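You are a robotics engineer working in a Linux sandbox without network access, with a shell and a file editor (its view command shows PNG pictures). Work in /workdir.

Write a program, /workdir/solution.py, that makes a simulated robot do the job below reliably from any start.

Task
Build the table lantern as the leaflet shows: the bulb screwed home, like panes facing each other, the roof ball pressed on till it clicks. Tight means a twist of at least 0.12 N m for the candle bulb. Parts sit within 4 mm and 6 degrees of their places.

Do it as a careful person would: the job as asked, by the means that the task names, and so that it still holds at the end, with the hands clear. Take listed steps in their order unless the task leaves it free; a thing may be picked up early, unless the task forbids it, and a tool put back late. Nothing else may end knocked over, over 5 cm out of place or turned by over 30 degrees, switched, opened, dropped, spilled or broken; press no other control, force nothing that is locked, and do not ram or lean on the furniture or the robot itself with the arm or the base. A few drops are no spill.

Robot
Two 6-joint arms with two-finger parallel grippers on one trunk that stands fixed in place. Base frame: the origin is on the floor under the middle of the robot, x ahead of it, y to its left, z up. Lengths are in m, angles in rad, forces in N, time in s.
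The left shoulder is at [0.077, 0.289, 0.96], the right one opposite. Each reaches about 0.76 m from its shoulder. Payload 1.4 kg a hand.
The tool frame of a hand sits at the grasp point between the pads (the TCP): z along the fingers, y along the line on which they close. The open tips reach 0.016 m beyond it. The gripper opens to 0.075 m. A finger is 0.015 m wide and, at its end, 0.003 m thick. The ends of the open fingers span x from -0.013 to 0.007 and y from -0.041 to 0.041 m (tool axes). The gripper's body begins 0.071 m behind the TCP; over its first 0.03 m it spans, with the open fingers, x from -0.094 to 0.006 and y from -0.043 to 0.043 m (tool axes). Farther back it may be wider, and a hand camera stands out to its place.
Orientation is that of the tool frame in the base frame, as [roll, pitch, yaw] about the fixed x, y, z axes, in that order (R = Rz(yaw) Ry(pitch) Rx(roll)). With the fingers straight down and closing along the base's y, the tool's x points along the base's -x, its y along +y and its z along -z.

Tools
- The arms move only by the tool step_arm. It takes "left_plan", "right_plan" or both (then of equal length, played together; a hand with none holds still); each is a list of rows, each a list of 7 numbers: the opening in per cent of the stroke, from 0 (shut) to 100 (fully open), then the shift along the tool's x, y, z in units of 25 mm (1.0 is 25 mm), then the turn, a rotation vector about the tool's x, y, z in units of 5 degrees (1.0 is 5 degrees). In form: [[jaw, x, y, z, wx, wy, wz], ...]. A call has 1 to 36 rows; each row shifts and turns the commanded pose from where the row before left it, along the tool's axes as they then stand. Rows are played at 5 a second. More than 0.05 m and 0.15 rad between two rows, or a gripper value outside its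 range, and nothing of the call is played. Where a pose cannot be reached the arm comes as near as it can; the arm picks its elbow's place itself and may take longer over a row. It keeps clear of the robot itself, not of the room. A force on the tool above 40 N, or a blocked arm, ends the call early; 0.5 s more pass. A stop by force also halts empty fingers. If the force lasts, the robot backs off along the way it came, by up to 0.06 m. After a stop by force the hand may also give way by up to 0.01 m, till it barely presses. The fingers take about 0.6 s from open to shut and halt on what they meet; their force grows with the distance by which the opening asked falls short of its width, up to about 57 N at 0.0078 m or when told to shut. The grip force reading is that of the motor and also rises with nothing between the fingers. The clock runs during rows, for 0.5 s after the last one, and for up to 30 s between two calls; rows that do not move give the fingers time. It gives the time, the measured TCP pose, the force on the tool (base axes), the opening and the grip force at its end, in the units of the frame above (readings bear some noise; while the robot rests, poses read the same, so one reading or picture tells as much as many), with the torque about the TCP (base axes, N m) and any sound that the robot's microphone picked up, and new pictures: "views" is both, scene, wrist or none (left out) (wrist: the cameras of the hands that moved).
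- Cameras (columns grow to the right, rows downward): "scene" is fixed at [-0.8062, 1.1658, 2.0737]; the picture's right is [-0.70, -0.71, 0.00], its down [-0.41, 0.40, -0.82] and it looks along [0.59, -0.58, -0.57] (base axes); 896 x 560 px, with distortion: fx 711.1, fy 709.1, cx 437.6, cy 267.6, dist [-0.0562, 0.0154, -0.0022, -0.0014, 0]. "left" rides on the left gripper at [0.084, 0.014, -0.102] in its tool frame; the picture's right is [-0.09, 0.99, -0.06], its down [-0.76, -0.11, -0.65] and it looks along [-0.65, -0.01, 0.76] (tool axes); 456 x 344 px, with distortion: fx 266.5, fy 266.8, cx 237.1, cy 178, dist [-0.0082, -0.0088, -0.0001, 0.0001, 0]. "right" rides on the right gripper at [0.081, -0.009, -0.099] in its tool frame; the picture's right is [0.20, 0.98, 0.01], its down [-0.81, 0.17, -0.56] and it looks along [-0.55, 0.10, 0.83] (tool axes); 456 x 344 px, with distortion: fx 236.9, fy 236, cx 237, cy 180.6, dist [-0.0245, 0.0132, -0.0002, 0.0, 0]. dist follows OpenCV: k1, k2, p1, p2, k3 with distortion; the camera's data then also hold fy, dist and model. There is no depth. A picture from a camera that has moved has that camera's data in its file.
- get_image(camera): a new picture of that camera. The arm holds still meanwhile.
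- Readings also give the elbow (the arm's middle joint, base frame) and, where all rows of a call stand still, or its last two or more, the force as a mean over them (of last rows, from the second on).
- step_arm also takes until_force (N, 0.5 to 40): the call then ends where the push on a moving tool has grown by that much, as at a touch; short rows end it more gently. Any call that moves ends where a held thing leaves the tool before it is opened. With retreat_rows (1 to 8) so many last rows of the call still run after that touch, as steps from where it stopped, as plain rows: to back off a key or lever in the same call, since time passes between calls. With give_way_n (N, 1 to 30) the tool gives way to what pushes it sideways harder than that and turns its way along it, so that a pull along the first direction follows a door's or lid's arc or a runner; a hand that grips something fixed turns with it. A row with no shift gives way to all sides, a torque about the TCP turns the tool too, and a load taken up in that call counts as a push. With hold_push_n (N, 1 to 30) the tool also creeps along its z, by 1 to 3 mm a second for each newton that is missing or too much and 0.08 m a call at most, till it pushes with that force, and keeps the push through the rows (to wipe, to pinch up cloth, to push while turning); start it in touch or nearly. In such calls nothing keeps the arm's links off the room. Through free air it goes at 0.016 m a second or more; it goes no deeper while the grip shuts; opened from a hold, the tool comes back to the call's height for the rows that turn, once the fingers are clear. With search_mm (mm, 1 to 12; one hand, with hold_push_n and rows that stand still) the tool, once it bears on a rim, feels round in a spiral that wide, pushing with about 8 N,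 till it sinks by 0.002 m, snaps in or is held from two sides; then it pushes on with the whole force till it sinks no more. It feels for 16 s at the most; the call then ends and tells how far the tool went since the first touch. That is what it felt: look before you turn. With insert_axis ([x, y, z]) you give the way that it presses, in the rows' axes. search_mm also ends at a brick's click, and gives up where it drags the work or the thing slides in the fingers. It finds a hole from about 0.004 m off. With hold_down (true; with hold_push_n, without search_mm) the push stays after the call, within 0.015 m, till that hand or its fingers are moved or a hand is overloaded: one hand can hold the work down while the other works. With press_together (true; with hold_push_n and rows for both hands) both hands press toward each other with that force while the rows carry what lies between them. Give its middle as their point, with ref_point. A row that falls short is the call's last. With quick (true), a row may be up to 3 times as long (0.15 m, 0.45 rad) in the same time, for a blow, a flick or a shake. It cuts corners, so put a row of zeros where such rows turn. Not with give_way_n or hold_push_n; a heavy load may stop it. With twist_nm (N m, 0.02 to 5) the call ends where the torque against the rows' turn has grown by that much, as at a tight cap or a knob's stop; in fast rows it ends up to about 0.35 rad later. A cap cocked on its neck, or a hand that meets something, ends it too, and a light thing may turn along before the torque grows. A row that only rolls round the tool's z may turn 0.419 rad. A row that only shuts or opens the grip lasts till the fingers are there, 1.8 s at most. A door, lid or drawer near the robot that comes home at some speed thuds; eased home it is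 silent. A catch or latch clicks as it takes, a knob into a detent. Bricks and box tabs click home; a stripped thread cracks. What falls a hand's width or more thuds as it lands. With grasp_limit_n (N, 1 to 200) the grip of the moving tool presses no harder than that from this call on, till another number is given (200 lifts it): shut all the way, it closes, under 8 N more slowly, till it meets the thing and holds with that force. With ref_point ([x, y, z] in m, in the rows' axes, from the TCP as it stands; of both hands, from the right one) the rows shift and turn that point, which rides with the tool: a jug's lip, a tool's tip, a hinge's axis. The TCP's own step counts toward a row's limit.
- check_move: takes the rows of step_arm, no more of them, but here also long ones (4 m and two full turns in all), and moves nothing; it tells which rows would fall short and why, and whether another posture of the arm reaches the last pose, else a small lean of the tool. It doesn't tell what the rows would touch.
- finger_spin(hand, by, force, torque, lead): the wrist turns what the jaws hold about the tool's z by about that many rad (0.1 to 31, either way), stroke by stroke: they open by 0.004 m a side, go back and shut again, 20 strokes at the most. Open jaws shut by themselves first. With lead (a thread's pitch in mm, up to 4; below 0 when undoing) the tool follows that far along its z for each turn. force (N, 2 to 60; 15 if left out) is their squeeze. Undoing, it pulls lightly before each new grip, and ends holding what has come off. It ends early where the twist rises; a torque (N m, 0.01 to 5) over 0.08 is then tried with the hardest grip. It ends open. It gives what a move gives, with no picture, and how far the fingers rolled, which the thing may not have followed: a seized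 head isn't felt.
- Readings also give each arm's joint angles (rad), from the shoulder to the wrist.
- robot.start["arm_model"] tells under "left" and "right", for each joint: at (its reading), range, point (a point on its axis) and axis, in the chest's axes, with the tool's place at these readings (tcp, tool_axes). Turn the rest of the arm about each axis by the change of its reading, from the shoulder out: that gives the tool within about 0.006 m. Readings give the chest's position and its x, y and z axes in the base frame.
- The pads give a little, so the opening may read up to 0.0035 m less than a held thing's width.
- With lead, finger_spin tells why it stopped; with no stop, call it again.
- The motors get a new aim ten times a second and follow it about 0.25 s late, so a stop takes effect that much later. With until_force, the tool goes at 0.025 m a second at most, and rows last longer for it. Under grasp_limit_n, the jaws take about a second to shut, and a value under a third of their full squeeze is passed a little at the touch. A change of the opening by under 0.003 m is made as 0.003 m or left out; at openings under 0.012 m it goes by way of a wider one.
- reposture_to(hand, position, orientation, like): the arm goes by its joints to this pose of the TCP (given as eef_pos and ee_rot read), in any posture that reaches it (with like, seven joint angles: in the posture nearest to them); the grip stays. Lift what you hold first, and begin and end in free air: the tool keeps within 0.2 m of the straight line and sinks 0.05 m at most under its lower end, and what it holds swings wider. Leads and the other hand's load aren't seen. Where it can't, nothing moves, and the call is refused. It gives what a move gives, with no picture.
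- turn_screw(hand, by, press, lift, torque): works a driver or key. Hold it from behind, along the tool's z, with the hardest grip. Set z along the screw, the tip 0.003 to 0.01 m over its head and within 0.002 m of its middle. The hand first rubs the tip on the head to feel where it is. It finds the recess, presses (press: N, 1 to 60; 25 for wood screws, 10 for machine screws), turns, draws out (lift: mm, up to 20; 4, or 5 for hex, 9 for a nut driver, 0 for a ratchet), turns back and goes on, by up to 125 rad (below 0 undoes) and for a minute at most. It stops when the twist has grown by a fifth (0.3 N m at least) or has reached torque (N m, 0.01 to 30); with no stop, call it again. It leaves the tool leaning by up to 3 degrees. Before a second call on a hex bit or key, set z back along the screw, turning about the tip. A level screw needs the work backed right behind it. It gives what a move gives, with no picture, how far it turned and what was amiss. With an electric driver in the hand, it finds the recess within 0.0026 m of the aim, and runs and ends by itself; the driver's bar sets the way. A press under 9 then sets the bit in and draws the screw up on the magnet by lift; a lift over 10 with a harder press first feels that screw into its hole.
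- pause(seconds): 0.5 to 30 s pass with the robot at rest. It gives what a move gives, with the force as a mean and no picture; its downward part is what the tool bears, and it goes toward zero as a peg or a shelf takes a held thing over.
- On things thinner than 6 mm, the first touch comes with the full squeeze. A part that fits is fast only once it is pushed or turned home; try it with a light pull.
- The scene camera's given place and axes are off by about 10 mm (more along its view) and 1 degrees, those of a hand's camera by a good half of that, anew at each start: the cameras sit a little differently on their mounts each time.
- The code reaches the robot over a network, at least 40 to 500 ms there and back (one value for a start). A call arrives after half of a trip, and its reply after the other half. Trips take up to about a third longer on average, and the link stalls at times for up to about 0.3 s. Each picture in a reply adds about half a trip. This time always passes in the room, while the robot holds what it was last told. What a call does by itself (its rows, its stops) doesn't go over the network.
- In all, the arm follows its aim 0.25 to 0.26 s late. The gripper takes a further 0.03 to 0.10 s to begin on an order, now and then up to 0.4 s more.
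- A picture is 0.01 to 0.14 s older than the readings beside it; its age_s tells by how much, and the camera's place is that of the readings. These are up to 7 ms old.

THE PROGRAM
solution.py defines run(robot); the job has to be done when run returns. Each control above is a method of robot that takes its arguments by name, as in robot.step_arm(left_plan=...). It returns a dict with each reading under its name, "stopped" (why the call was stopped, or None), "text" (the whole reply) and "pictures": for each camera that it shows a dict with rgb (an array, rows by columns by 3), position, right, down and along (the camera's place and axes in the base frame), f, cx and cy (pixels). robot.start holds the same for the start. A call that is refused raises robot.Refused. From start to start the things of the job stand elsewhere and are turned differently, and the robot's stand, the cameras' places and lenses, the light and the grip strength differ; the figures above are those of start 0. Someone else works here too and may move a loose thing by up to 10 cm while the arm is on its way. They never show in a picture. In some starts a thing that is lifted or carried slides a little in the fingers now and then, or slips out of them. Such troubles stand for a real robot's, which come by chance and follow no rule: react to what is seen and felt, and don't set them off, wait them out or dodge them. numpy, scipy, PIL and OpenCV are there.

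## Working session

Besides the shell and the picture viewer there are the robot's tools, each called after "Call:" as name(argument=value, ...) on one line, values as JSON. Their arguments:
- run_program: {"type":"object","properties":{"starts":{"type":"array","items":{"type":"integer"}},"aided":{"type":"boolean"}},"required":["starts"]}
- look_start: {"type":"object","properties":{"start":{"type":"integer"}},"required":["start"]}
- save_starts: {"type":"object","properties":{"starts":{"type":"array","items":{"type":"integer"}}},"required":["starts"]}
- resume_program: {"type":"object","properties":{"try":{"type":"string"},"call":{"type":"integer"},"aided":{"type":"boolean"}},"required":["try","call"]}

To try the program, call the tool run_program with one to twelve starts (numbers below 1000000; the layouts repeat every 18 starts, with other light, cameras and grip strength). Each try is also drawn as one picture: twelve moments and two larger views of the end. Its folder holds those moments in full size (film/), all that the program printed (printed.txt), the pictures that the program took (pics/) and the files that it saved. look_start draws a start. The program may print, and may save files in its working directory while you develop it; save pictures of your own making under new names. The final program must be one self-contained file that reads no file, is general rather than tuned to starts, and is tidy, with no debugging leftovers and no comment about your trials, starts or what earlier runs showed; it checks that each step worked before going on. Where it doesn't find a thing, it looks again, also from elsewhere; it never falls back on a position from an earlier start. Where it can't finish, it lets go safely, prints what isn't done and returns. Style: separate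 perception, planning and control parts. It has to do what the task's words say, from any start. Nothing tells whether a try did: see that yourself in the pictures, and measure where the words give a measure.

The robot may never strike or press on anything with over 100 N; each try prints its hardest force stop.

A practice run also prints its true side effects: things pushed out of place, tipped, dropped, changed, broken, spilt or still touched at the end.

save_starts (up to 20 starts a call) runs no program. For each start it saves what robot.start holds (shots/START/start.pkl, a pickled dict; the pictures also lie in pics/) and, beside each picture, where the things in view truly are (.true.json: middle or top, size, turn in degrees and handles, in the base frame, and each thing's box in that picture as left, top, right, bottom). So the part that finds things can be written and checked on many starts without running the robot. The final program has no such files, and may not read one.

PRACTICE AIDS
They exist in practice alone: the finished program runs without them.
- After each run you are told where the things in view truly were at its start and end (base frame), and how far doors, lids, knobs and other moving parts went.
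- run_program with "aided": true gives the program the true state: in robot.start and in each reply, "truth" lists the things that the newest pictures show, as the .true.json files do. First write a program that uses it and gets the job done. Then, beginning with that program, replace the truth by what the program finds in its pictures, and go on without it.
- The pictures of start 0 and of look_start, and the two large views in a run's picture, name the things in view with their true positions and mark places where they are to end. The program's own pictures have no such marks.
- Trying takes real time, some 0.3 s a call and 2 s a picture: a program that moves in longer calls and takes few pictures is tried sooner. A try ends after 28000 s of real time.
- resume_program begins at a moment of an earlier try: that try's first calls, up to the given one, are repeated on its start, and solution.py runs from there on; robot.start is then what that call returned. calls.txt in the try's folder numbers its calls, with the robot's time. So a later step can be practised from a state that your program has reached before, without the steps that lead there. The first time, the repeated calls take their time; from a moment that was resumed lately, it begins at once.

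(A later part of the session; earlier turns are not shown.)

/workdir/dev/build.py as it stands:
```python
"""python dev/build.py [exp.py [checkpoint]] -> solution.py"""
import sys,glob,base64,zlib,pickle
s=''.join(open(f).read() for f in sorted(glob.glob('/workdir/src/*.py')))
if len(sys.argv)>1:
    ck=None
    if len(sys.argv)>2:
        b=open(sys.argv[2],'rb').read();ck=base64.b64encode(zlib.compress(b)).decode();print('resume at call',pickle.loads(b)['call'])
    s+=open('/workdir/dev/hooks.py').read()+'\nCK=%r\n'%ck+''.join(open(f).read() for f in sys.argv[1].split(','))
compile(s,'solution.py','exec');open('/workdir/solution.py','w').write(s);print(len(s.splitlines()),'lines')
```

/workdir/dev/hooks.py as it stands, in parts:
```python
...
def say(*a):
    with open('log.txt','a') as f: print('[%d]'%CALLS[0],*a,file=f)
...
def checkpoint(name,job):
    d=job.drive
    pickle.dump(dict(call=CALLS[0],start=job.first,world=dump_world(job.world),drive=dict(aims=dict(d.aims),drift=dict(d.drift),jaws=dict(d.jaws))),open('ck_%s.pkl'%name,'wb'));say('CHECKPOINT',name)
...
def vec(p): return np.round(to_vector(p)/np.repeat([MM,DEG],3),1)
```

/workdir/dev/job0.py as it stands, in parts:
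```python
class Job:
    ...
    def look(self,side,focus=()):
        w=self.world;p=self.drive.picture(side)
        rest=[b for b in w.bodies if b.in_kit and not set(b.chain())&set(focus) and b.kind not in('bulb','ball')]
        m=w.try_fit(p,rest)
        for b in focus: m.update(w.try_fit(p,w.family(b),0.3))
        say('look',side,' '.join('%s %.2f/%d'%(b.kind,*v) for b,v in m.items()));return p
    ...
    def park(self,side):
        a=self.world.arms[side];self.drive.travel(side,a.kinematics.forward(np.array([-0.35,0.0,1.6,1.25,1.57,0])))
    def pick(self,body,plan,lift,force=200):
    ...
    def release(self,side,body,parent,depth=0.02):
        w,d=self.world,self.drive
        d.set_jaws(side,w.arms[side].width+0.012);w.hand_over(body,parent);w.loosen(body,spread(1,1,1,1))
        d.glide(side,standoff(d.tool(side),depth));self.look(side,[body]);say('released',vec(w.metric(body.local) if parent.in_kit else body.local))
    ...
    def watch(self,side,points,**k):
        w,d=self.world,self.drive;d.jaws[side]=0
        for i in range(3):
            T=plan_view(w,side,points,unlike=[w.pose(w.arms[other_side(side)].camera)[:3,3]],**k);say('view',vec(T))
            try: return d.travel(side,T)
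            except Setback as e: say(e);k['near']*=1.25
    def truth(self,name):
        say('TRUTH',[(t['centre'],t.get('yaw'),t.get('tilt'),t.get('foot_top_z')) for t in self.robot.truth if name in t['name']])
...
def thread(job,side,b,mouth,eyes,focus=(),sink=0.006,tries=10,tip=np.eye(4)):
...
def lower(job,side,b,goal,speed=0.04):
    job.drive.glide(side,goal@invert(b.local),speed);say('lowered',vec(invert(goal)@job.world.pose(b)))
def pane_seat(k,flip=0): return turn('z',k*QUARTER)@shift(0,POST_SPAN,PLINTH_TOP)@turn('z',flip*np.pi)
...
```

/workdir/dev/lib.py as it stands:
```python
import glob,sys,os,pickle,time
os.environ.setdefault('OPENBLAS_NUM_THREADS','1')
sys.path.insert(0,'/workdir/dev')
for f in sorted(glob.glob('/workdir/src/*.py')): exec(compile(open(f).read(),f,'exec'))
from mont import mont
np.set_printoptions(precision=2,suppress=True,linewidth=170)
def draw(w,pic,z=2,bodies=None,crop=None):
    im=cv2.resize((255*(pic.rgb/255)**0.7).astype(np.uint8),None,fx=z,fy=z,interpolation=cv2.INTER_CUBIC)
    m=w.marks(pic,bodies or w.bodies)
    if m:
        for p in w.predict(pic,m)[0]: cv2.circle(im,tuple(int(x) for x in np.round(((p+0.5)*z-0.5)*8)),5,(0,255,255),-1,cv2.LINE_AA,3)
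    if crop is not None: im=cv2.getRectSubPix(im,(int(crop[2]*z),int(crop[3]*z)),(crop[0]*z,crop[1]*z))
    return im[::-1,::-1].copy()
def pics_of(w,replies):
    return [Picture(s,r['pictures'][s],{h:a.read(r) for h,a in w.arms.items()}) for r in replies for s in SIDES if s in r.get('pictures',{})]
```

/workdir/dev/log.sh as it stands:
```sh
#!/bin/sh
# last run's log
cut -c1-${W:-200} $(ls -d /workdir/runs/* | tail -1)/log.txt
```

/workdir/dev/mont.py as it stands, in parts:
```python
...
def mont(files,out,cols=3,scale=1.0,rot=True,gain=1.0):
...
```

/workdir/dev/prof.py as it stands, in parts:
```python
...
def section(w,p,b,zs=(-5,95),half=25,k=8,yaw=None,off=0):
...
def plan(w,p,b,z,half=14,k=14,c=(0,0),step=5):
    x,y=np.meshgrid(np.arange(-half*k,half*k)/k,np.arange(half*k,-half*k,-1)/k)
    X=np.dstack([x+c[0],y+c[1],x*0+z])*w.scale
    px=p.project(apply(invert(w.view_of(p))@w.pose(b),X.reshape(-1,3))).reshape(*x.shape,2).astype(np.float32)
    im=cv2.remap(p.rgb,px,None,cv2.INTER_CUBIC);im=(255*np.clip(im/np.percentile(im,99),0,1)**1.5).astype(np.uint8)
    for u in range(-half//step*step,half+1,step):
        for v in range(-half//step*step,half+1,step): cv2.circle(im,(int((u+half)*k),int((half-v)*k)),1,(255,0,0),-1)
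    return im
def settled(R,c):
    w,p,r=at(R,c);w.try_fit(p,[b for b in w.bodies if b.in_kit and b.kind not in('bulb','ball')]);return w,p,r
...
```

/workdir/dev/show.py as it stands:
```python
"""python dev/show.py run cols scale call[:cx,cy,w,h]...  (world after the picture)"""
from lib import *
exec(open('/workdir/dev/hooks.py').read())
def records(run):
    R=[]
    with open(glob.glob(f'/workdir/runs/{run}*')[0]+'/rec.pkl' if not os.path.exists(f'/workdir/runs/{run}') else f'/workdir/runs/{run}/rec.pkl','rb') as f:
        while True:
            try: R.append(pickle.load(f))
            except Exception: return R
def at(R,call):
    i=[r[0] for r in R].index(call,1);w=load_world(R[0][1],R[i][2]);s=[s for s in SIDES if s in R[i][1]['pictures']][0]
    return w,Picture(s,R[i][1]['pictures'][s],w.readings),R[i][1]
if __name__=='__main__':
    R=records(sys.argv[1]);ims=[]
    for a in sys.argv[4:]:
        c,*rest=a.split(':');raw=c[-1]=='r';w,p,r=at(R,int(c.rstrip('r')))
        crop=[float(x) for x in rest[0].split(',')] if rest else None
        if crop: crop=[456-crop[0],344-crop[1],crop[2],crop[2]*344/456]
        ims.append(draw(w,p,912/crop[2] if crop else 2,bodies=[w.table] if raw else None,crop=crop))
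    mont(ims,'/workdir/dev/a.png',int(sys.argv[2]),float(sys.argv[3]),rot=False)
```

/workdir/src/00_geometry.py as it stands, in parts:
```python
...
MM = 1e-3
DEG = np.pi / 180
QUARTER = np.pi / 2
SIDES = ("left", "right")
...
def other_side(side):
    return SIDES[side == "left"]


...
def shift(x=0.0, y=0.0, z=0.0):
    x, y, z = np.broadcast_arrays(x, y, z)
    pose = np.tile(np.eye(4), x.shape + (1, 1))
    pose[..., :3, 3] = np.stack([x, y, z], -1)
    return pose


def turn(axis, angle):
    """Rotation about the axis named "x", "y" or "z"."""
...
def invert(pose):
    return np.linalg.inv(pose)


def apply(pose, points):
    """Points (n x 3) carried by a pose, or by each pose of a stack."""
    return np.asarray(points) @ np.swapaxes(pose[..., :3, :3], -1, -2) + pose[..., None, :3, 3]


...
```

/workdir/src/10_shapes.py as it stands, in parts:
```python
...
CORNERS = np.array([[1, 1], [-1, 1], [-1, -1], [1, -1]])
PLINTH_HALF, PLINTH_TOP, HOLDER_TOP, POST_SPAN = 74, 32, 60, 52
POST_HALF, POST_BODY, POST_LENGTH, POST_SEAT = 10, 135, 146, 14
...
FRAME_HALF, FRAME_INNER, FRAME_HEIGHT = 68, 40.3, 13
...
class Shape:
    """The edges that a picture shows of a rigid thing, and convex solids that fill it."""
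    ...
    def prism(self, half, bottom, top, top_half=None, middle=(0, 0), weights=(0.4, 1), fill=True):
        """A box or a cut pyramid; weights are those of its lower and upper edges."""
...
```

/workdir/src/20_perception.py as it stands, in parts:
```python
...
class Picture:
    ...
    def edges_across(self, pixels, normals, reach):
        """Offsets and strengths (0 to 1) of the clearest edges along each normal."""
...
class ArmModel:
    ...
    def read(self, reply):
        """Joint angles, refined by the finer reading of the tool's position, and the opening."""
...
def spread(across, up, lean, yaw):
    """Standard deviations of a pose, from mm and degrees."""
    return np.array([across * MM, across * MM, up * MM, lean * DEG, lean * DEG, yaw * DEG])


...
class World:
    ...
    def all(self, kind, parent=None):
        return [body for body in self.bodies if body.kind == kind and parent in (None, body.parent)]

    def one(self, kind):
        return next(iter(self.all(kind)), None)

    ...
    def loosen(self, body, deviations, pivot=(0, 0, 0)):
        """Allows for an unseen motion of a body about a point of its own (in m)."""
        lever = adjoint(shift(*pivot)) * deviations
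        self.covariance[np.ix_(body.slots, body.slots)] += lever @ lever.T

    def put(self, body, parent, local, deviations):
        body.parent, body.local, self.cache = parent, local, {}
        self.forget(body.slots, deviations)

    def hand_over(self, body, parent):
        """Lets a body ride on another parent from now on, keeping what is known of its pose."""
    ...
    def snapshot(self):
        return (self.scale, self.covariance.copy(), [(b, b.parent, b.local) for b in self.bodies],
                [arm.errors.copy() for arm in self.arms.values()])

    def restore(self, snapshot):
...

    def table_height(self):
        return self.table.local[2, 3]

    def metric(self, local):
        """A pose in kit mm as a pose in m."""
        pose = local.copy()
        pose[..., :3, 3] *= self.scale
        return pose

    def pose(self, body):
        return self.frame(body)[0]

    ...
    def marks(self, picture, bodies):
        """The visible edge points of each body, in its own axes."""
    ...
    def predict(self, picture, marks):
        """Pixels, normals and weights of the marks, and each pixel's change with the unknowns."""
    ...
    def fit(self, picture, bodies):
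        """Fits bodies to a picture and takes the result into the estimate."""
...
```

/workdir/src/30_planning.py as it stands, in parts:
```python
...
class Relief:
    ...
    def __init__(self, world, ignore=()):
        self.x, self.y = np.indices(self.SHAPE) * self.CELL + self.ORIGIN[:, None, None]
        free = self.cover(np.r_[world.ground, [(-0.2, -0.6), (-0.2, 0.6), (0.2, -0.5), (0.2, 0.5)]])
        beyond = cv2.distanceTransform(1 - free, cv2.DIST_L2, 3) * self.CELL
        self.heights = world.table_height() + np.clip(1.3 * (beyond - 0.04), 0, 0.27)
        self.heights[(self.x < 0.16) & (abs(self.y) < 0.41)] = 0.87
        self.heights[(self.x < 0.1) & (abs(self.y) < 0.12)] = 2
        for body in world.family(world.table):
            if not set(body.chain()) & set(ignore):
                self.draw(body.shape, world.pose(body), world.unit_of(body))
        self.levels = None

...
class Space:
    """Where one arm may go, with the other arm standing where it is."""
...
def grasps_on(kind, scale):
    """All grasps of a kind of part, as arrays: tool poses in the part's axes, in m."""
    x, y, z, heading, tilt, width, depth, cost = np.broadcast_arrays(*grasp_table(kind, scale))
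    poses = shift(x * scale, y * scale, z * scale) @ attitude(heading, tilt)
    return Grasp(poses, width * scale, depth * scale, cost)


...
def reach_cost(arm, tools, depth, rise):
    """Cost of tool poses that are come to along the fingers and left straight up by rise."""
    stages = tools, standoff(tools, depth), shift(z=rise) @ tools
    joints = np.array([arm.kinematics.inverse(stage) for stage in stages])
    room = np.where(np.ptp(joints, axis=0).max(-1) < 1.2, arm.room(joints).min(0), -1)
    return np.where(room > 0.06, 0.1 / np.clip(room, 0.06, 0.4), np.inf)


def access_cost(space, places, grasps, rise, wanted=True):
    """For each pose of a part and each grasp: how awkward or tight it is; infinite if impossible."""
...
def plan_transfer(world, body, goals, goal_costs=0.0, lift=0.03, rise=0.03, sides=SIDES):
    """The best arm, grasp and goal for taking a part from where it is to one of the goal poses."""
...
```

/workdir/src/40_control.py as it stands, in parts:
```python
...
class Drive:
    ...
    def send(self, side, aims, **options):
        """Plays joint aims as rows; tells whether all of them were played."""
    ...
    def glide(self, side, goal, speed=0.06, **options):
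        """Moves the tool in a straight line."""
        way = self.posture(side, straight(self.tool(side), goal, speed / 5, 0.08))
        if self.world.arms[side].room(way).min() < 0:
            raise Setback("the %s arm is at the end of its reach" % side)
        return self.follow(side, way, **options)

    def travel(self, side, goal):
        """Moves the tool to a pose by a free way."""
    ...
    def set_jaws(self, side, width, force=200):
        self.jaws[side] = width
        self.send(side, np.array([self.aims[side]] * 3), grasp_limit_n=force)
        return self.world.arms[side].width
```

```bash
cd /workdir; W=260 dev/log.sh | grep -v "look\|step_arm.*[0-9]$" | head -90
```

```text
[309] PICK post left 1.1213455048545529 [  0.    0.  118.9   0.  157.5   0. ] tilt 22.650817383433058
[313] grasp err [ 0.4  0.2 -1.7  0.1  0.1  0. ]
[314] grasp err [-0.4 -1.6  0.7  0.1  0.2  0.2]
[315] grasp err [-0.3  0.9  1.7 -0.2 -0.3 -0.1]
[317] width 18.2 19.1701921367907
[319] in hand [-0.  -0.  -2.  -0.9  0.2 -0.4]
[320] PRESS 10 [2.24, -1.7, 10.3] [0.17, 0.11, 0.01] [-0.7  0.6 -2.4  0.2 -0.2 -0.1]
[321] PRESS 20 [1.12, -1.17, 19.63] [0.28, 0.17, 0.04] [-0.8  1.9 -4.8  0.3 -0.2 -0.1]
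[322] PRESS 30 [0.29, -0.29, 26.69] [0.11, 0.18, 0.0] [ -6.    5.7 -12.1   1.3   0.8  -0.1]
[323] PRESS 0 [-2.54, 2.09, 0.46] [-0.04, -0.08, 0.02] [ 0.7 -0.5 -0.3 -0.1 -0.4  0. ]
[324] PRESS -4 [-2.09, 2.37, -2.31] [0.05, -0.06, 0.02] [ 1.4 -1.4  4.1 -0.3 -0.4 -0. ]
[325] PRESS 0 [-3.0, 2.98, -0.96] [-0.03, -0.03, -0.03] [ 0.3 -0.7  0.2 -0.2 -0.3 -0.1]
[328] released [ 49.8 -49.2  13.5  -0.   -0.  -89.7]
[329] TRUTH [([0.404, 0.033, 0.822], -3.0, 0, [0.752, 0.891]), ([0.304, 0.038, 0.822], 88.0, 0, [0.752, 0.891]), ([0.299, -0.061, 0.822], 178.0, 0, [0.752, 0.891]), ([0.398, -0.066, 0.822], -93.0, 0, [0.752, 0.891])]
[329] PICK post left 0.9008955724666027 [  0.    0.  103.5   0.  172.5   0. ] tilt 6.677612001901605
[333] grasp err [-0.1  2.1  0.4 -0.1  0.1  0.2]
[334] grasp err [ 1.2  0.   0.8 -0.1  0.1  0.1]
[335] grasp err [ 0.1  1.   0.2 -0.1  0.1 -0.1]
[336] width 18.2 19.17072987463851
[338] in hand [ 0.3 -0.  -0.1  0.6  0.3  0.3]
[339] PRESS 10 [-0.67, 0.61, 8.65] [0.03, 0.15, -0.03] [-1.   0.1 -1.8  0.1 -0.  -0.1]
[340] PRESS 20 [-2.3, 1.02, 17.33] [0.13, 0.06, -0.05] [-1.1  1.2 -3.5  0.3  0.3 -0. ]
[341] PRESS 30 [1.16, -2.05, 27.23] [0.3, 0.21, 0.04] [-2.9  2.5 -6.6  0.5  0.5 -0. ]
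[342] PRESS 0 [-3.57, 3.03, 0.03] [0.01, -0.09, -0.01] [ 0.  -0.1 -0.3 -0.1 -0.1 -0. ]
[343] PRESS -4 [-0.08, -0.21, -2.45] [0.06, -0.05, 0.01] [ 0.  -0.5  3.7 -0.2 -0.   0. ]
[344] PRESS 0 [-1.52, 0.85, -0.5] [0.05, 0.0, 0.01] [-0.3 -0.1  1.6 -0.1 -0.   0. ]
[347] released [48.7 50.3 14.6 -0.1  0.4 -0.1]
[348] TRUTH [([0.403, 0.033, 0.822], -3.0, 0, [0.752, 0.891]), ([0.304, 0.038, 0.822], 88.0, 0, [0.752, 0.891]), ([0.299, -0.061, 0.822], 178.0, 0, [0.752, 0.891]), ([0.398, -0.066, 0.822], -93.0, 0, [0.752, 0.891])]
[350] CHECKPOINT posts
[351] PICK pane right 1.049449698460855 [   0.     0.    98.2 -176.5    0.    35.1] tilt 22.70897411173533
[355] grasp err [-0.5 -0.6  1.6 -0.1  0.  -0.1]
[356] grasp err [ 2.   0.4  2.  -0.1  0.   0.2]
[357] grasp err [ 0.5  0.1  1.5 -0.1  0.  -0. ]
[359] width 1.9 2.8753135205632225
[361] in hand [-0.7  0.2 -1.2 -0.  -0.1 -0.2]
[364] view [338.4  81.6 981.1  97.5  97.5 -45.5]
[366] CHECKPOINT pane_over1
[366] spin [ 0.   -0.04  0.02] [ 20.76 -39.25 102.83 -84.95  37.42  32.8 ]
[369] dry [ 4.3 -3.3 -1.1 -0.2 -1.   0.3]
[370] TRY 0 [-0.2  0.5 -5.7 -0.   1.1 -0.5]
[371] lowered [ 1.8 -1.9  0.9 -0.4 -0.3 -0.1]
[372] lowered [ 0.9 -1.1  0.3 -0.1 -0.4 -0. ]
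[373] lowered [ 1.3 -1.9  0.8 -0.  -0.3  0.3]
[374] lowered [-0.7 -0.9  7.3 -0.1 -0.  -0.1]
[375] PRESS 5 [0.03, -0.5, 4.68] [0.02, -0.04, 0.01] [-1.   0.3  0.1 -0.   0.1  0.2]
[376] PRESS 15 [-0.66, -1.23, 14.11] [0.02, -0.14, 0.0] [-2.1  0.1 -0.7 -0.2  0.3  0.3]
[377] PRESS 25 [-1.81, -1.73, 23.11] [0.02, -0.28, 0.0] [-4.1 -2.7 -3.4 -0.8  0.7  0.4]
[378] PRESS 0 [0.26, -0.18, 0.39] [0.0, -0.04, 0.03] [-0.7  1.1  0.5  0.   0.1  0.2]
[379] PRESS -4 [1.69, 0.82, -1.18] [-0.06, 0.05, 0.04] [ 0.9  1.7  3.1  0.1 -0.2  0. ]
[380] PRESS 0 [2.07, 1.34, 0.67] [-0.07, -0.02, 0.02] [ 0.   1.5  1.4  0.1 -0.1  0.2]
[381] TRUTH [([0.349, -0.063, 0.825], 177.0, 0, [0.77, 0.881]), ([0.459, -0.169, 0.799], -82.0, 3, [0.743, 0.854]), ([0.499, -0.163, 0.799], -82.0, 3, [0.743, 0.854]), ([0.532, -0.16, 0.799], -82.0, 5, [0.743, 0.854])]
[382] lowered [-1.3 -1.   7.7 -0.2  0.1  0. ]
[385] released [   2.7  -46.6   29.     0.5   -0.7 -179.9]
[387] SEATED [-2.7 -3.3 -1.2  0.4  0.4  0.1]
[387] TRUTH [([0.349, -0.063, 0.825], 177.0, 0, [0.769, 0.88]), ([0.459, -0.169, 0.799], -82.0, 3, [0.743, 0.854]), ([0.499, -0.163, 0.799], -82.0, 3, [0.743, 0.854]), ([0.532, -0.16, 0.799], -82.0, 5, [0.743, 0.854])]
[387] CHECKPOINT pane_1
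[388] PICK pane right 1.529562967976056 [   0.     0.    98.2 -173.9    0.    46.6] tilt 30.334069356316093
[393] grasp err [ 0.8 -0.9 -1.1  0.1  0.3  0.1]
[394] grasp err [-1.8 -0.7 -0.  -0.1 -0.2 -0.2]
[395] grasp err [-0.5 -0.6 -0.2 -0.  -0.1 -0.1]
[396] width 1.9 2.875521115041178
[398] in hand [-0.1  0.4 -0.4 -0.1  0.5 -0.5]
[401] view [305.1 173.6 980.7  82.5 107.5 -38.5]
[403] CHECKPOINT pane_over2
[403] spin [-0.04  0.    0.02] [ 16.19  50.47 -33.22  26.78  33.81  28.31]
[406] dry [ 2.   2.2 -1.5  0.1 -0.1 -0. ]
[407] TRY 0 [ 0.9  0.4 -7.4  1.1 -0.5 -0.5]
[408] lowered [ 1.5  2.9 -4.5  0.4 -0.5 -0.5]
[409] lowered [ 1.7  0.5 -0.4  0.3 -0.1  0.2]
[410] lowered [ 0.3  0.7 -1.2 -0.  -0.  -0.2]
[411] lowered [ 0.5  0.   8.1 -0.  -0.  -0.1]
[412] PRESS 5 [-1.65, -3.03, 3.49] [0.04, -0.15, 0.03] [-0.2 -0.5 -0.2 -0.1  0.  -0. ]
[413] PRESS 15 [0.31, -0.25, 14.59] [0.04, -0.05, 0.02] [-1.8 -1.8 -1.6 -0.3  0.3  0.1]
[414] PRESS 25 [-1.01, -1.88, 23.71] [0.07, -0.13, 0.01] [-5.4 -5.4 -5.1 -1.2  0.8  0.3]
[415] PRESS 0 [-0.9, -1.38, -0.37] [-0.03, -0.02, -0.02] [ 0.2  0.2  0.6 -0.2 -0.1  0. ]
[416] PRESS -4 [1.08, 1.4, -1.91] [-0.01, 0.02, 0.02] [ 2.5  1.5  2.   0.2 -0.5 -0.2]
[417] PRESS 0 [0.28, 0.56, 0.54] [0.02, -0.02, 0.01] [ 0.8  0.1  0.7  0.  -0.3  0. ]
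[418] TRUTH [([0.349, -0.063, 0.825], 177.0, 0, [0.769, 0.88]), ([0.353, 0.035, 0.825], 177.0, 0, [0.769, 0.881]), ([0.499, -0.163, 0.799], -82.0, 3, [0.743, 0.854]), ([0.532, -0.16, 0.799], -82.0, 5, [0.743, 0.854])]
[419] lowered [-1.2  0.4  8.   0.1  0.3 -0. ]
[422] released [  -0.8   45.1   23.    -0.5    2.6 -179.6]
[424] SEATED [ 0.7  4.8 -7.6 -1.7 -0.3  0.4]
[424] TRUTH [([0.349, -0.063, 0.825], 177.0, 0, [0.769, 0.88]), ([0.353, 0.035, 0.825], 177.0, 0, [0.769, 0.88]), ([0.499, -0.163, 0.799], -82.0, 3, [0.743, 0.854]), ([0.532, -0.16, 0.799], -82.0, 5, [0.743, 0.854])]
[424] CHECKPOINT pane_2
```

```bash
cd /workdir && python dev/show.py 023 2 0.8 368 369 405 406r
python - <<'E'
s=open('/workdir/dev/job0.py').read()
s=s.replace("d.set_jaws(side,w.arms[side].width+0.012);w.hand_over(body,parent)","d.send(side,np.linspace(d.aims[side],w.arms[side].joints+d.drift[side],4)[1:]);w.hand_over(body,parent);d.set_jaws(side,w.arms[side].width+0.012)")
open('/workdir/dev/job0.py','w').write(s)
E
cat > dev/e10.py <<'E'
def experiment(job,w,d):
    pl=w.one('plinth');P=w.all('pane')
    for b in P[:2]:
        L=min([pane_seat(k,f) for k in range(4) for f in (0,1)],key=lambda s:norm(s-b.local));w.put(b,pl,L,spread(.5,.1,.3,.3))
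    for b in P[2:]:
        ks=[k for k in (1,3) if k not in job.__dict__.setdefault('used',[])]
        L=np.array([pane_seat(k,f) for k in ks for f in (0,1)]);plan=plan_transfer(w,b,w.pose(pl)@w.metric(L),rise=0.135);side=plan.side;say(plan);job.used.append(ks[plan.goal//2]);seat=L[plan.goal]
        job.park(other_side(side));job.pick(b,plan,0.03)
        mouth=lambda:w.pose(pl)@w.metric(seat@shift(z=POST_SEAT+POST_BODY-PLINTH_TOP))
        d.travel(side,mouth()@shift(z=0.02)@invert(b.local));w.loosen(b,spread(1,1,1,1),plan.grasp.pose[:3,3]);job.look(side,[pl,b])
        job.watch(other_side(side),apply(mouth(),np.array([(42,0,3),(-42,0,3),(0,0,20)])*w.scale),elevation=25*DEG,near=0.19);job.look(other_side(side),[pl,b])
        thread(job,side,b,mouth,SIDES)
        for z in (-.1,-.12): lower(job,side,b,mouth()@shift(z=z))
        job.release(side,b,pl,0.04);w.loosen(pl,spread(1,0,0,1));job.look('right',[pl]);job.look('left',[pl]);say('SEATED',vec(w.metric(invert(seat)@b.local)));job.truth('pane');checkpoint('pane_%d'%(2+len(job.used)),job)
    for kind,z,rise,name in (('frame',POST_SEAT+POST_BODY,11,'top frame'),('roof',POST_SEAT+POST_BODY+FRAME_HEIGHT-8,8,'copper roof')):
        b=w.one(kind);L=shift(z=z)@turn('z',np.arange(4)*QUARTER);plan=plan_transfer(w,b,w.pose(pl)@w.metric(L));side=plan.side;seat=L[plan.goal]
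        job.park(other_side(side));job.pick(b,plan,0.03)
        mouth=lambda:w.pose(pl)@w.metric(seat@shift(z=rise))
        d.travel(side,mouth()@shift(z=0.05)@invert(b.local));w.loosen(b,spread(1,1,1,1),plan.grasp.pose[:3,3]);job.look(side,[pl,b])
        job.watch(other_side(side),apply(mouth(),np.c_[CORNERS*64,[8]*4]*w.scale),elevation=10*DEG,near=0.2);job.look(other_side(side),[pl,b]);checkpoint(kind+'_over',job)
        d.glide(side,mouth()@shift(z=0.018)@invert(b.local))
        try: thread(job,side,b,mouth,SIDES,tries=3)
        except Setback: pass
        lower(job,side,b,mouth()@shift(z=-rise*MM-0.006));job.truth(name)
        job.release(side,b,pl,0.02);w.loosen(pl,spread(1,0,0,1));job.look('right',[pl]);job.look('left',[pl]);say('SEATED',vec(w.metric(invert(seat)@b.local)));job.truth(name);checkpoint(kind,job)
E
python dev/build.py dev/job0.py,dev/e10.py runs/023_start0/ck_pane_2.pkl && time python dev/mock.py
```

```text
resume at call 424
1365 lines
Traceback (most recent call last):
  File "/workdir/solution.py", line 1310, in run
    try: experiment(job,job.world,job.drive)
         ~~~~~~~~~~^^^^^^^^^^^^^^^^^^^^^^^^^
  File "/workdir/solution.py", line 1357, in experiment
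    job.park(other_side(side));job.pick(b,plan,0.03)
                               ~~~~~~~~^^^^^^^^^^^^^
  File "/workdir/solution.py", line 1272, in pick
    w,d,side,g=self.world,self.drive,plan.side,plan.grasp;arm=w.arms[side]
                                                              ~~~~~~^^^^^^
KeyError: None


real	0m5.593s
user	0m4.978s
sys	0m0.157s
```

View /workdir/dev/a.png

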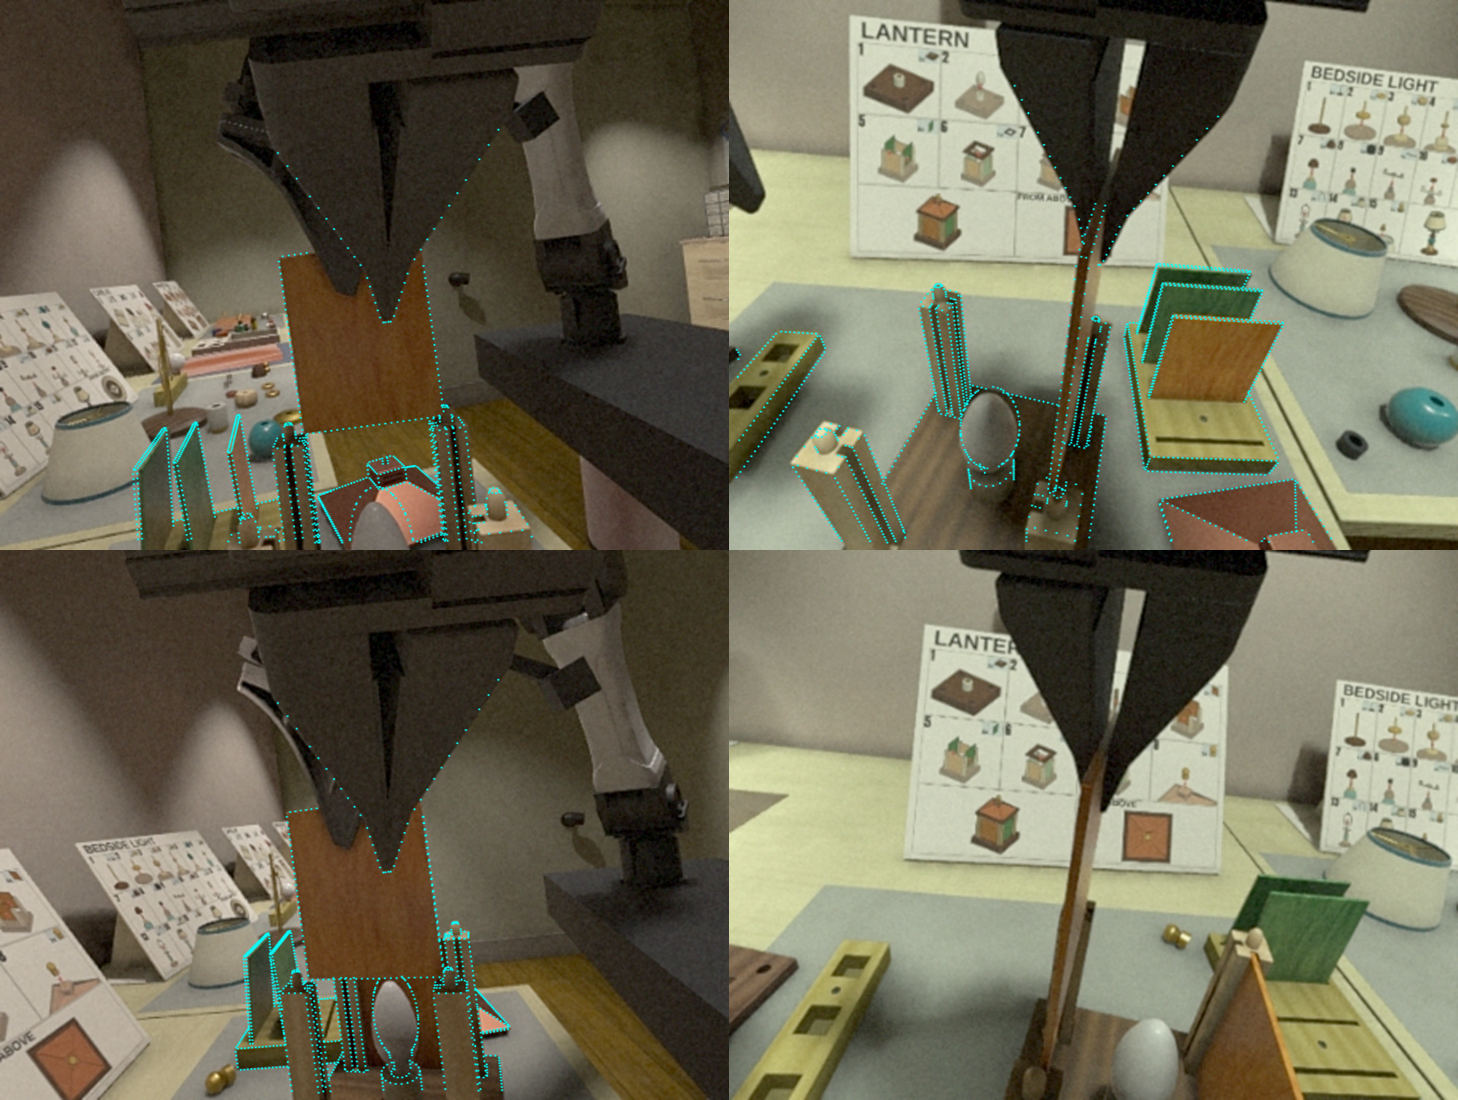

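```bash
cd /workdir && grep "PICK\|CHECK" /tmp/mock/log.txt | cut -c1-170; cd dev; cat > t8.py <<'E'
from prof import *
R=records('023');w,p,r=at(R,424)
for b in w.bodies:
    if b.in_kit: print(b.kind,b.parent.kind,vec(w.metric(b.local) if b.parent.in_kit else b.local))
pl=w.one('plinth')
for kind,z in (('frame',149),('roof',154)):
  b=w.one(kind);g=grasps_on(kind,w.scale);L=shift(z=z)@turn('z',np.arange(4)*QUARTER)
  for s in SIDES:
    sp=Space(w,s,[b]);print(kind,s,np.isfinite(access_cost(sp,w.pose(b)[None],g,0.03)).sum(),np.isfinite(access_cost(sp,w.pose(pl)@w.metric(L),g,0.03)).sum())
E
python t8.py
```

```text
[425] PICK pane right 2.1802898021085353 [   0.     0.    98.3 -176.5    0.    35.1] tilt 22.908288424142945
[453] CHECKPOINT pane_3
[454] PICK pane right 1.2937489377237554 [   0.     0.    98.3 -173.9    0.    46.6] tilt 30.386443732161624
[482] CHECKPOINT pane_4
plinth table [348.8  -7.8  -0.   -0.   -0.   -1.5]
post rack table [349.6 202.2   0.    0.    0.   10.1]
pane rack table [ 477.7 -156.8    0.     0.    -0.    10. ]
post plinth [49.6 50.3 13.7 -0.   0.2  0. ]
post plinth [-49.7  50.1  13.2  -0.   -0.1  90.3]
post plinth [ -49.9  -49.7   13.3   -0.1   -0.2 -179.2]
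post plinth [ 49.8 -49.4  13.2   0.   -0.  -89.8]
pane plinth [  2.7 -46.8  29.5  -0.5   0.7 179.9]
pane plinth [  -0.8   45.    22.9   -0.5    2.6 -179.5]
pane pane rack [ 19.8  -0.    4.6  -2.5   2.5 -89.9]
pane pane rack [ 60.6  -0.2   4.5   2.6  -2.3 -90.1]
bulb plinth [ -1.6  -1.9  47.1   0.2   0.4 104.2]
frame table [355.3 331.7   0.    0.    0.    0.4]
roof table [ 334.8 -201.6    0.     0.     0.   -71.1]
frame left 0 472
frame right 0 468
roof left 0 88
roof right 26 88
```

```bash
cd /workdir/dev; cat > t8.py <<'E'
from prof import *
R=records('023');w,p,r=at(R,424)
b=w.one('frame');g=grasps_on('frame',w.scale);sp=Space(w,'left',[b]);T=w.pose(b)@g.pose;c=reach_cost(sp.arm,T,g.depth,0.03);print(np.isfinite(c).sum(),vec(w.table.local),vec(w.pose(b)))
E
python t8.py
```

```text
188 [ -0.    0.  740.6  -0.1   0.8  -0. ] [355.3 331.7 735.5  -0.1   0.8   0.4]
```

```bash
cd /workdir && python - <<'E'
s=open('src/20_perception.py').read()
s=s.replace("""    def table_height(self):
        return self.table.local[2, 3]
""","""    def table_height(self, x, y):
        return self.table.local[2, 3] + self.table.local[2, 0] * x + self.table.local[2, 1] * y
""")
open('src/20_perception.py','w').write(s)
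s=open('src/30_planning.py').read()
s=s.replace("world.table_height() +","world.table_height(self.x, self.y) +")
open('src/30_planning.py','w').write(s)
E
python dev/build.py dev/job0.py,dev/e10.py runs/023_start0/ck_pane_2.pkl && time python dev/mock.py
```

```text
resume at call 424
1365 lines
mock ok: [540] look left post 0.00/33 post 0.00/11 post 0.00/26 post 0.00/2 pane 0.00/2 bulb 0.00/2 frame 0.00/95 roof 0.00/97
[540] SEATED [ 6.3  3.4 -3.3  0.2 -0.4 -1.4]
[540] TRUTH []
[540] CHECKPOINT roof

real	0m8.571s
user	0m8.144s
sys	0m0.197s
```

Call:
resume_program(try="023_start0", call=424, aided=true)

```text
start 0: the program ran to its end; ended at 1376 s after 110 calls; force stops 0; side effects: none; picture: runs/024_start0/film.png
truly, at the start (base frame, m): lantern plinth middle [0.515, 0.046, 0.767], turned -87.0 degrees; grooved post middle [0.29, 0.185, 0.814], turned -82.0 degrees; grooved post middle [0.335, 0.191, 0.814], turned 8.0 degrees; grooved post middle [0.381, 0.198, 0.814], turned -172.0 degrees; grooved post middle [0.426, 0.205, 0.814], turned -82.0 degrees; lantern pane middle [0.414, -0.176, 0.799], turned -82.0 degrees; lantern pane middle [0.459, -0.169, 0.799], turned -82.0 degrees; lantern pane middle [0.499, -0.163, 0.799], turned -82.0 degrees; lantern pane middle [0.533, -0.158, 0.799], turned -82.0 degrees; top frame middle [0.337, -0.049, 0.745], turned -75.0 degrees; copper roof middle [0.332, -0.208, 0.768], turned -73.0 degrees; roof ball middle [0.544, -0.073, 0.748], turned -45.0 degrees; brass foot cup middle [0.466, -0.509, 0.745], turned -66.0 degrees; glazed ball middle [0.481, -0.382, 0.761], turned -35.0 degrees; black neck sleeve middle [0.447, -0.311, 0.746], turned -115.0 degrees; brass-footed lampholder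 middle [0.582, -0.503, 0.76], turned 94.0 degrees
truly, at the end (base frame, m): lantern plinth middle [0.351, -0.014, 0.767], turned -3.0 degrees; grooved post middle [0.403, 0.033, 0.822], turned -3.0 degrees; grooved post middle [0.304, 0.038, 0.822], turned 86.0 degrees; grooved post middle [0.299, -0.061, 0.822], turned 177.0 degrees; grooved post middle [0.398, -0.066, 0.822], turned -93.0 degrees; lantern pane middle [0.348, -0.063, 0.825], turned 177.0 degrees; lantern pane middle [0.353, 0.035, 0.825], turned 178.0 degrees; lantern pane middle [0.301, -0.012, 0.825], turned -93.0 degrees; top frame middle [0.35, -0.014, 0.887], turned -3.0 degrees; copper roof middle [0.35, -0.014, 0.916], turned -93.0 degrees; black neck sleeve middle [0.447, -0.311, 0.746], turned -115.0 degrees; leaflet middle [0.736, 0.072, 0.871], turned -77.0 degrees; glazed ball middle [0.481, -0.382, 0.761], turned -35.0 degrees
truly, parts that move: white spares box lid flap turns from 90 (shut) to 0 (open) degrees: 0 at the start, 0 to 0 on the way, 0 at the end
```

```bash
cd /workdir; W=260 dev/log.sh | grep -v "look\|step_arm.*[0-9]$" | grep "^\[\|rror" | head -90
```

```text
[424] Transfer(cost=np.float64(2.1802898021085353), side='right', grasp=Grasp(pose=array([[ 0.92, -0.  , -0.38,  0.  ],
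[425] PICK pane right 2.1802898021085353 [   0.     0.    98.3 -176.5    0.    35.1] tilt 22.908288424142945
[430] grasp err [ 0.4 -0.3 -1.3  0.1  0.   0.1]
[431] grasp err [ 0.1  0.5 -0.3 -0.1  0.   0.1]
[432] width 1.9 2.875952370582638
[434] in hand [ 0.3  0.  -0.4  0.1 -0.4 -0.2]
[437] view [412.1 108.  953.3 104.3  80.  -60.2]
[439] spin [-0.04  0.    0.02] [ 22.91 -43.32 105.69 -98.21  41.    34.29]
[442] dry [ 1.9 -2.5 -4.5 -1.  -0.1 -0.1]
[443] TRY 0 [ 0.2 -1.2 -5.   0.9 -0.2 -0.3]
[444] lowered [ 0.4 -0.3 -0.7 -0.1 -0.2 -0.3]
[445] lowered [-0.8 -0.3  7.3  0.1  0.1 -0.2]
[449] released [-48.8   0.4  30.6  -0.3   0.5 -90.6]
[451] SEATED [-0.3  1.  -0.  -0.6 -0.  -0.6]
[451] TRUTH [([0.349, -0.063, 0.825], 177.0, 0, [0.769, 0.88]), ([0.354, 0.035, 0.825], 177.0, 0, [0.769, 0.88]), ([0.301, -0.011, 0.825], -93.0, 0, [0.769, 0.88]), ([0.532, -0.16, 0.799], -82.0, 5, [0.743, 0.854])]
[451] CHECKPOINT pane_3
[451] Transfer(cost=np.float64(1.294058596073863), side='right', grasp=Grasp(pose=array([[ 0.87, -0.  , -0.5 ,  0.  ],
[452] PICK pane right 1.294058596073863 [   0.     0.    98.3 -173.9    0.    46.6] tilt 30.386175594337285
[457] grasp err [-0.1  0.3  1.  -0.3  0.4 -0. ]
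[458] width 1.9 2.8760194081954396
[460] in hand [-1.4 -0.3 -2.2  0.3 -0.3  0.1]
[462] view [310.8  30.2 944.2  31.3 116.8 -18.1]
[465] spin [-0.04  0.    0.02] [  15.85  -66.67  153.19 -131.29   33.61   30.  ]
[468] dry [ 1.3 -2.2 -1.7 -0.7 -0.3 -0.1]
[469] TRY 0 [-1.1 -0.6 -5.1  1.   0.3 -0.5]
[470] lowered [-0.4 -0.2  3.   0.1  0.  -0.4]
[471] lowered [-1.2  0.7  7.8  0.2  0.1 -0.4]
[475] released [ 50.6   0.8  31.8  -0.2   0.2 -90.3]
[477] SEATED [-0.8  0.6  0.9 -0.3 -0.7 -0.1]
[477] TRUTH [([0.348, -0.063, 0.825], 177.0, 0, [0.769, 0.88]), ([0.353, 0.035, 0.825], 177.0, 0, [0.769, 0.88]), ([0.301, -0.011, 0.825], -93.0, 0, [0.769, 0.88]), ([0.401, -0.016, 0.825], -93.0, 0, [0.769, 0.88])]
[477] CHECKPOINT pane_4
[478] PICK frame left 2.8762971437977956 [  0.   51.9  19.8   0.  170.    0. ] tilt 9.21626819639298
[483] grasp err [ 0.   1.5 -0.   0.  -0.3 -0.1]
[484] grasp err [-0.2  1.3  0.4  0.1  0.1 -0.2]
[485] grasp err [ 0.3  0.7  0.8 -0.1  0.  -0.1]
[486] width 25.9 26.844179519938596
[488] in hand [-1.  -0.4 -0.6  0.  -0.2  0.2]
[491] view [ 262.  -147.2  971.3  -61.8  107.1   35.7]
[494] CHECKPOINT frame_over
[495] spin [ 0.    0.04 -0.04] [ 13.46 -34.82  97.95 -90.54  30.87  50.59]
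[498] dry [-0.8  1.5 -3.9  0.7  0.9  0.1]
[499] TRY 0 [ 0.5  0.3 -6.9  0.  -1.4  1.2]
[500] lowered [ 0.3  0.6  5.6 -0.2 -0.4  0.3]
[500] TRUTH [([0.35, -0.012, 0.9], -3.0, 1, [0.892, 0.908])]
[504] released [ -0.5  -0.4 142.6  -0.2  -0.1   0.2]
[506] SEATED [-0.6 -0.4 -0.2 -0.  -0.1  0.2]
[506] TRUTH [([0.35, -0.015, 0.887], -3.0, 0, [0.881, 0.893])]
[506] CHECKPOINT frame
[507] PICK roof right 0.8411177164391408 [   0.     0.    52.7 -177.3    0.    31.3] tilt 20.181668960254363
[512] grasp err [ 1.4 -0.8 -1.1 -0.2  0.5  0.2]
[513] grasp err [-0.2 -0.1  0.9 -0.2  0.4 -0.3]
[514] width 28.2 28.766124688167825
[516] in hand [ 0.2 -0.1 -0.4  0.1 -0.4  0.2]
[519] view [256.9 132.5 969.3  61.8 107.1 -35.7]
[522] CHECKPOINT roof_over
[523] spin [-0.04  0.    0.02] [  15.86  -39.43  107.   -104.02   35.39   29.98]
[526] dry [ 1.6 -3.8 -3.2 -0.9 -0.6  0. ]
[527] TRY 0 [-0.3 -1.1 -5.4  0.8 -0.1 -0.4]
[528] lowered [ 0.9 -1.1  6.9  0.4  0.1 -0.4]
[528] TRUTH [([0.348, -0.015, 0.926], -93.0, 1, [0.894, 0.957])]
[532] released [ -1.3   0.  148.4  -0.1   0.  -90.2]
[534] SEATED [ 0.  -1.4  0.8 -0.1 -0.1 -0.1]
[534] TRUTH [([0.35, -0.014, 0.916], -93.0, 0, [0.887, 0.946])]
[534] CHECKPOINT roof
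```

```bash
cd /workdir
python dev/show.py 024 2 0.8 525:228,200,260 525r:228,200,260 526 534r
```

```text
(no output)
```

View /workdir/dev/a.png

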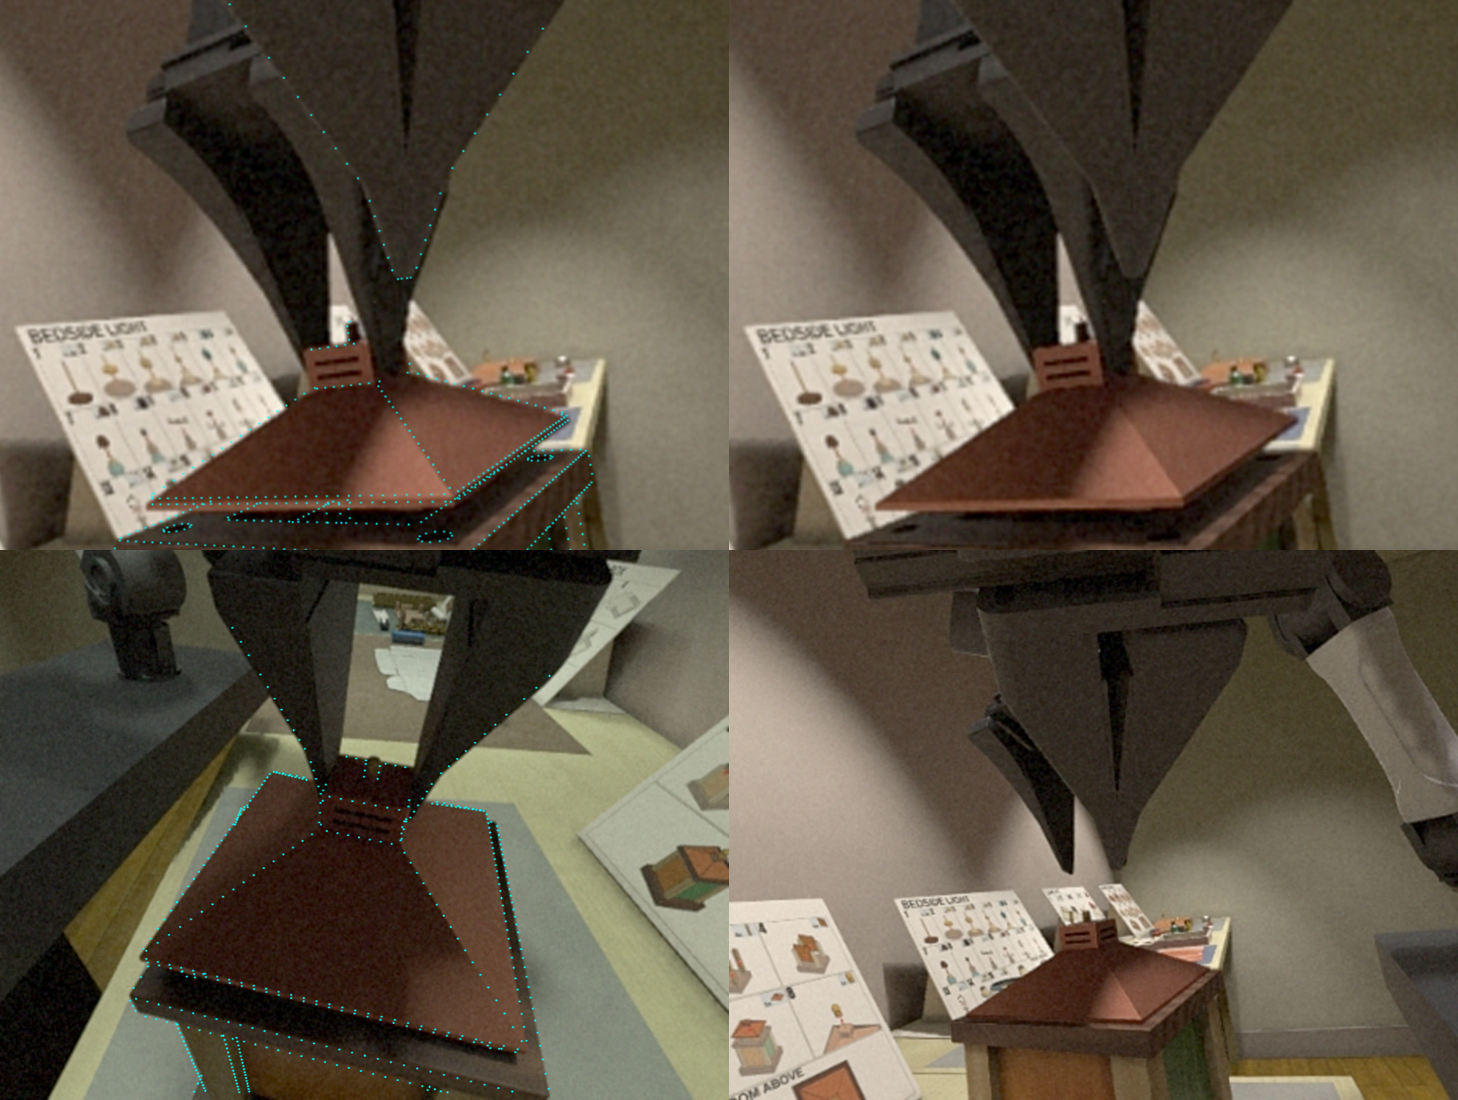

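```bash
cd /workdir/dev; cat > t9.py <<'E'
from prof import *
R=records('024');ims=[]
S=[settled(R,c) for c in (510,512,516,519,522,525,526,532,534) if c in [r[0] for r in R]]
R2=records('023');S+=[settled(R2,c) for c in [r[0] for r in R2[1:]][::6]]
def mk(half,e0,e1,vh,vf,vt,rt):
    s=Shape().prism(half,e0,e1,weights=(0.7,0.7)).prism(half,e1,vf,rt,weights=(0,0.4)).prism(vh,vf,vt,weights=(0,1));return s
def score(P):
    tot=0;sh=mk(*P)
    for w,p,r in S:
        b=w.one('roof');b.shape=sh;sn=w.snapshot();w.loosen(b,spread(1,0,0,.5) if b.parent is w.table else spread(1,1,.5,.5))
        if w.fit(p,[b]):
            m=w.marks(p,[b])
            if m:
                px,n,wt,_=w.predict(p,m);o,s=p.edges_across(px,n,2);tot+=(wt*((s*np.exp(-o**2/0.5)).max(1)-0.3)).sum()
        w.restore(sn)
    return tot
P=np.array([61,7,9,14.7,38,53,14.7]);best=score(P);print(best)
for st in (1,0.5,0.5,0.25):
    for i in range(7):
        for sg in (1,-1):
            Q=P.copy();Q[i]+=sg*st;s=score(Q)
            if s>best: best,P=s,Q;break
    print(best,P)
for w,p,r in S[:9]:
    b=w.one('roof');b.shape=mk(*P);w.loosen(b,spread(1,1,.5,.5));w.fit(p,[b]);ims.append(section(w,p,b,(30,70),22,8))
mont(ims,'/workdir/dev/a.png',5,0.8,rot=False)
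E
python t9.py
```

```text
648.4197797361244
654.8489219429614 [61.   6.   9.  14.7 38.  53.  14.7]
705.043297986793 [61.5  6.   8.5 14.7 37.5 53.  14.7]
705.043297986793 [61.5  6.   8.5 14.7 37.5 53.  14.7]
717.2807293661544 [61.5   6.    8.5  14.95 37.5  53.   14.7 ]
```

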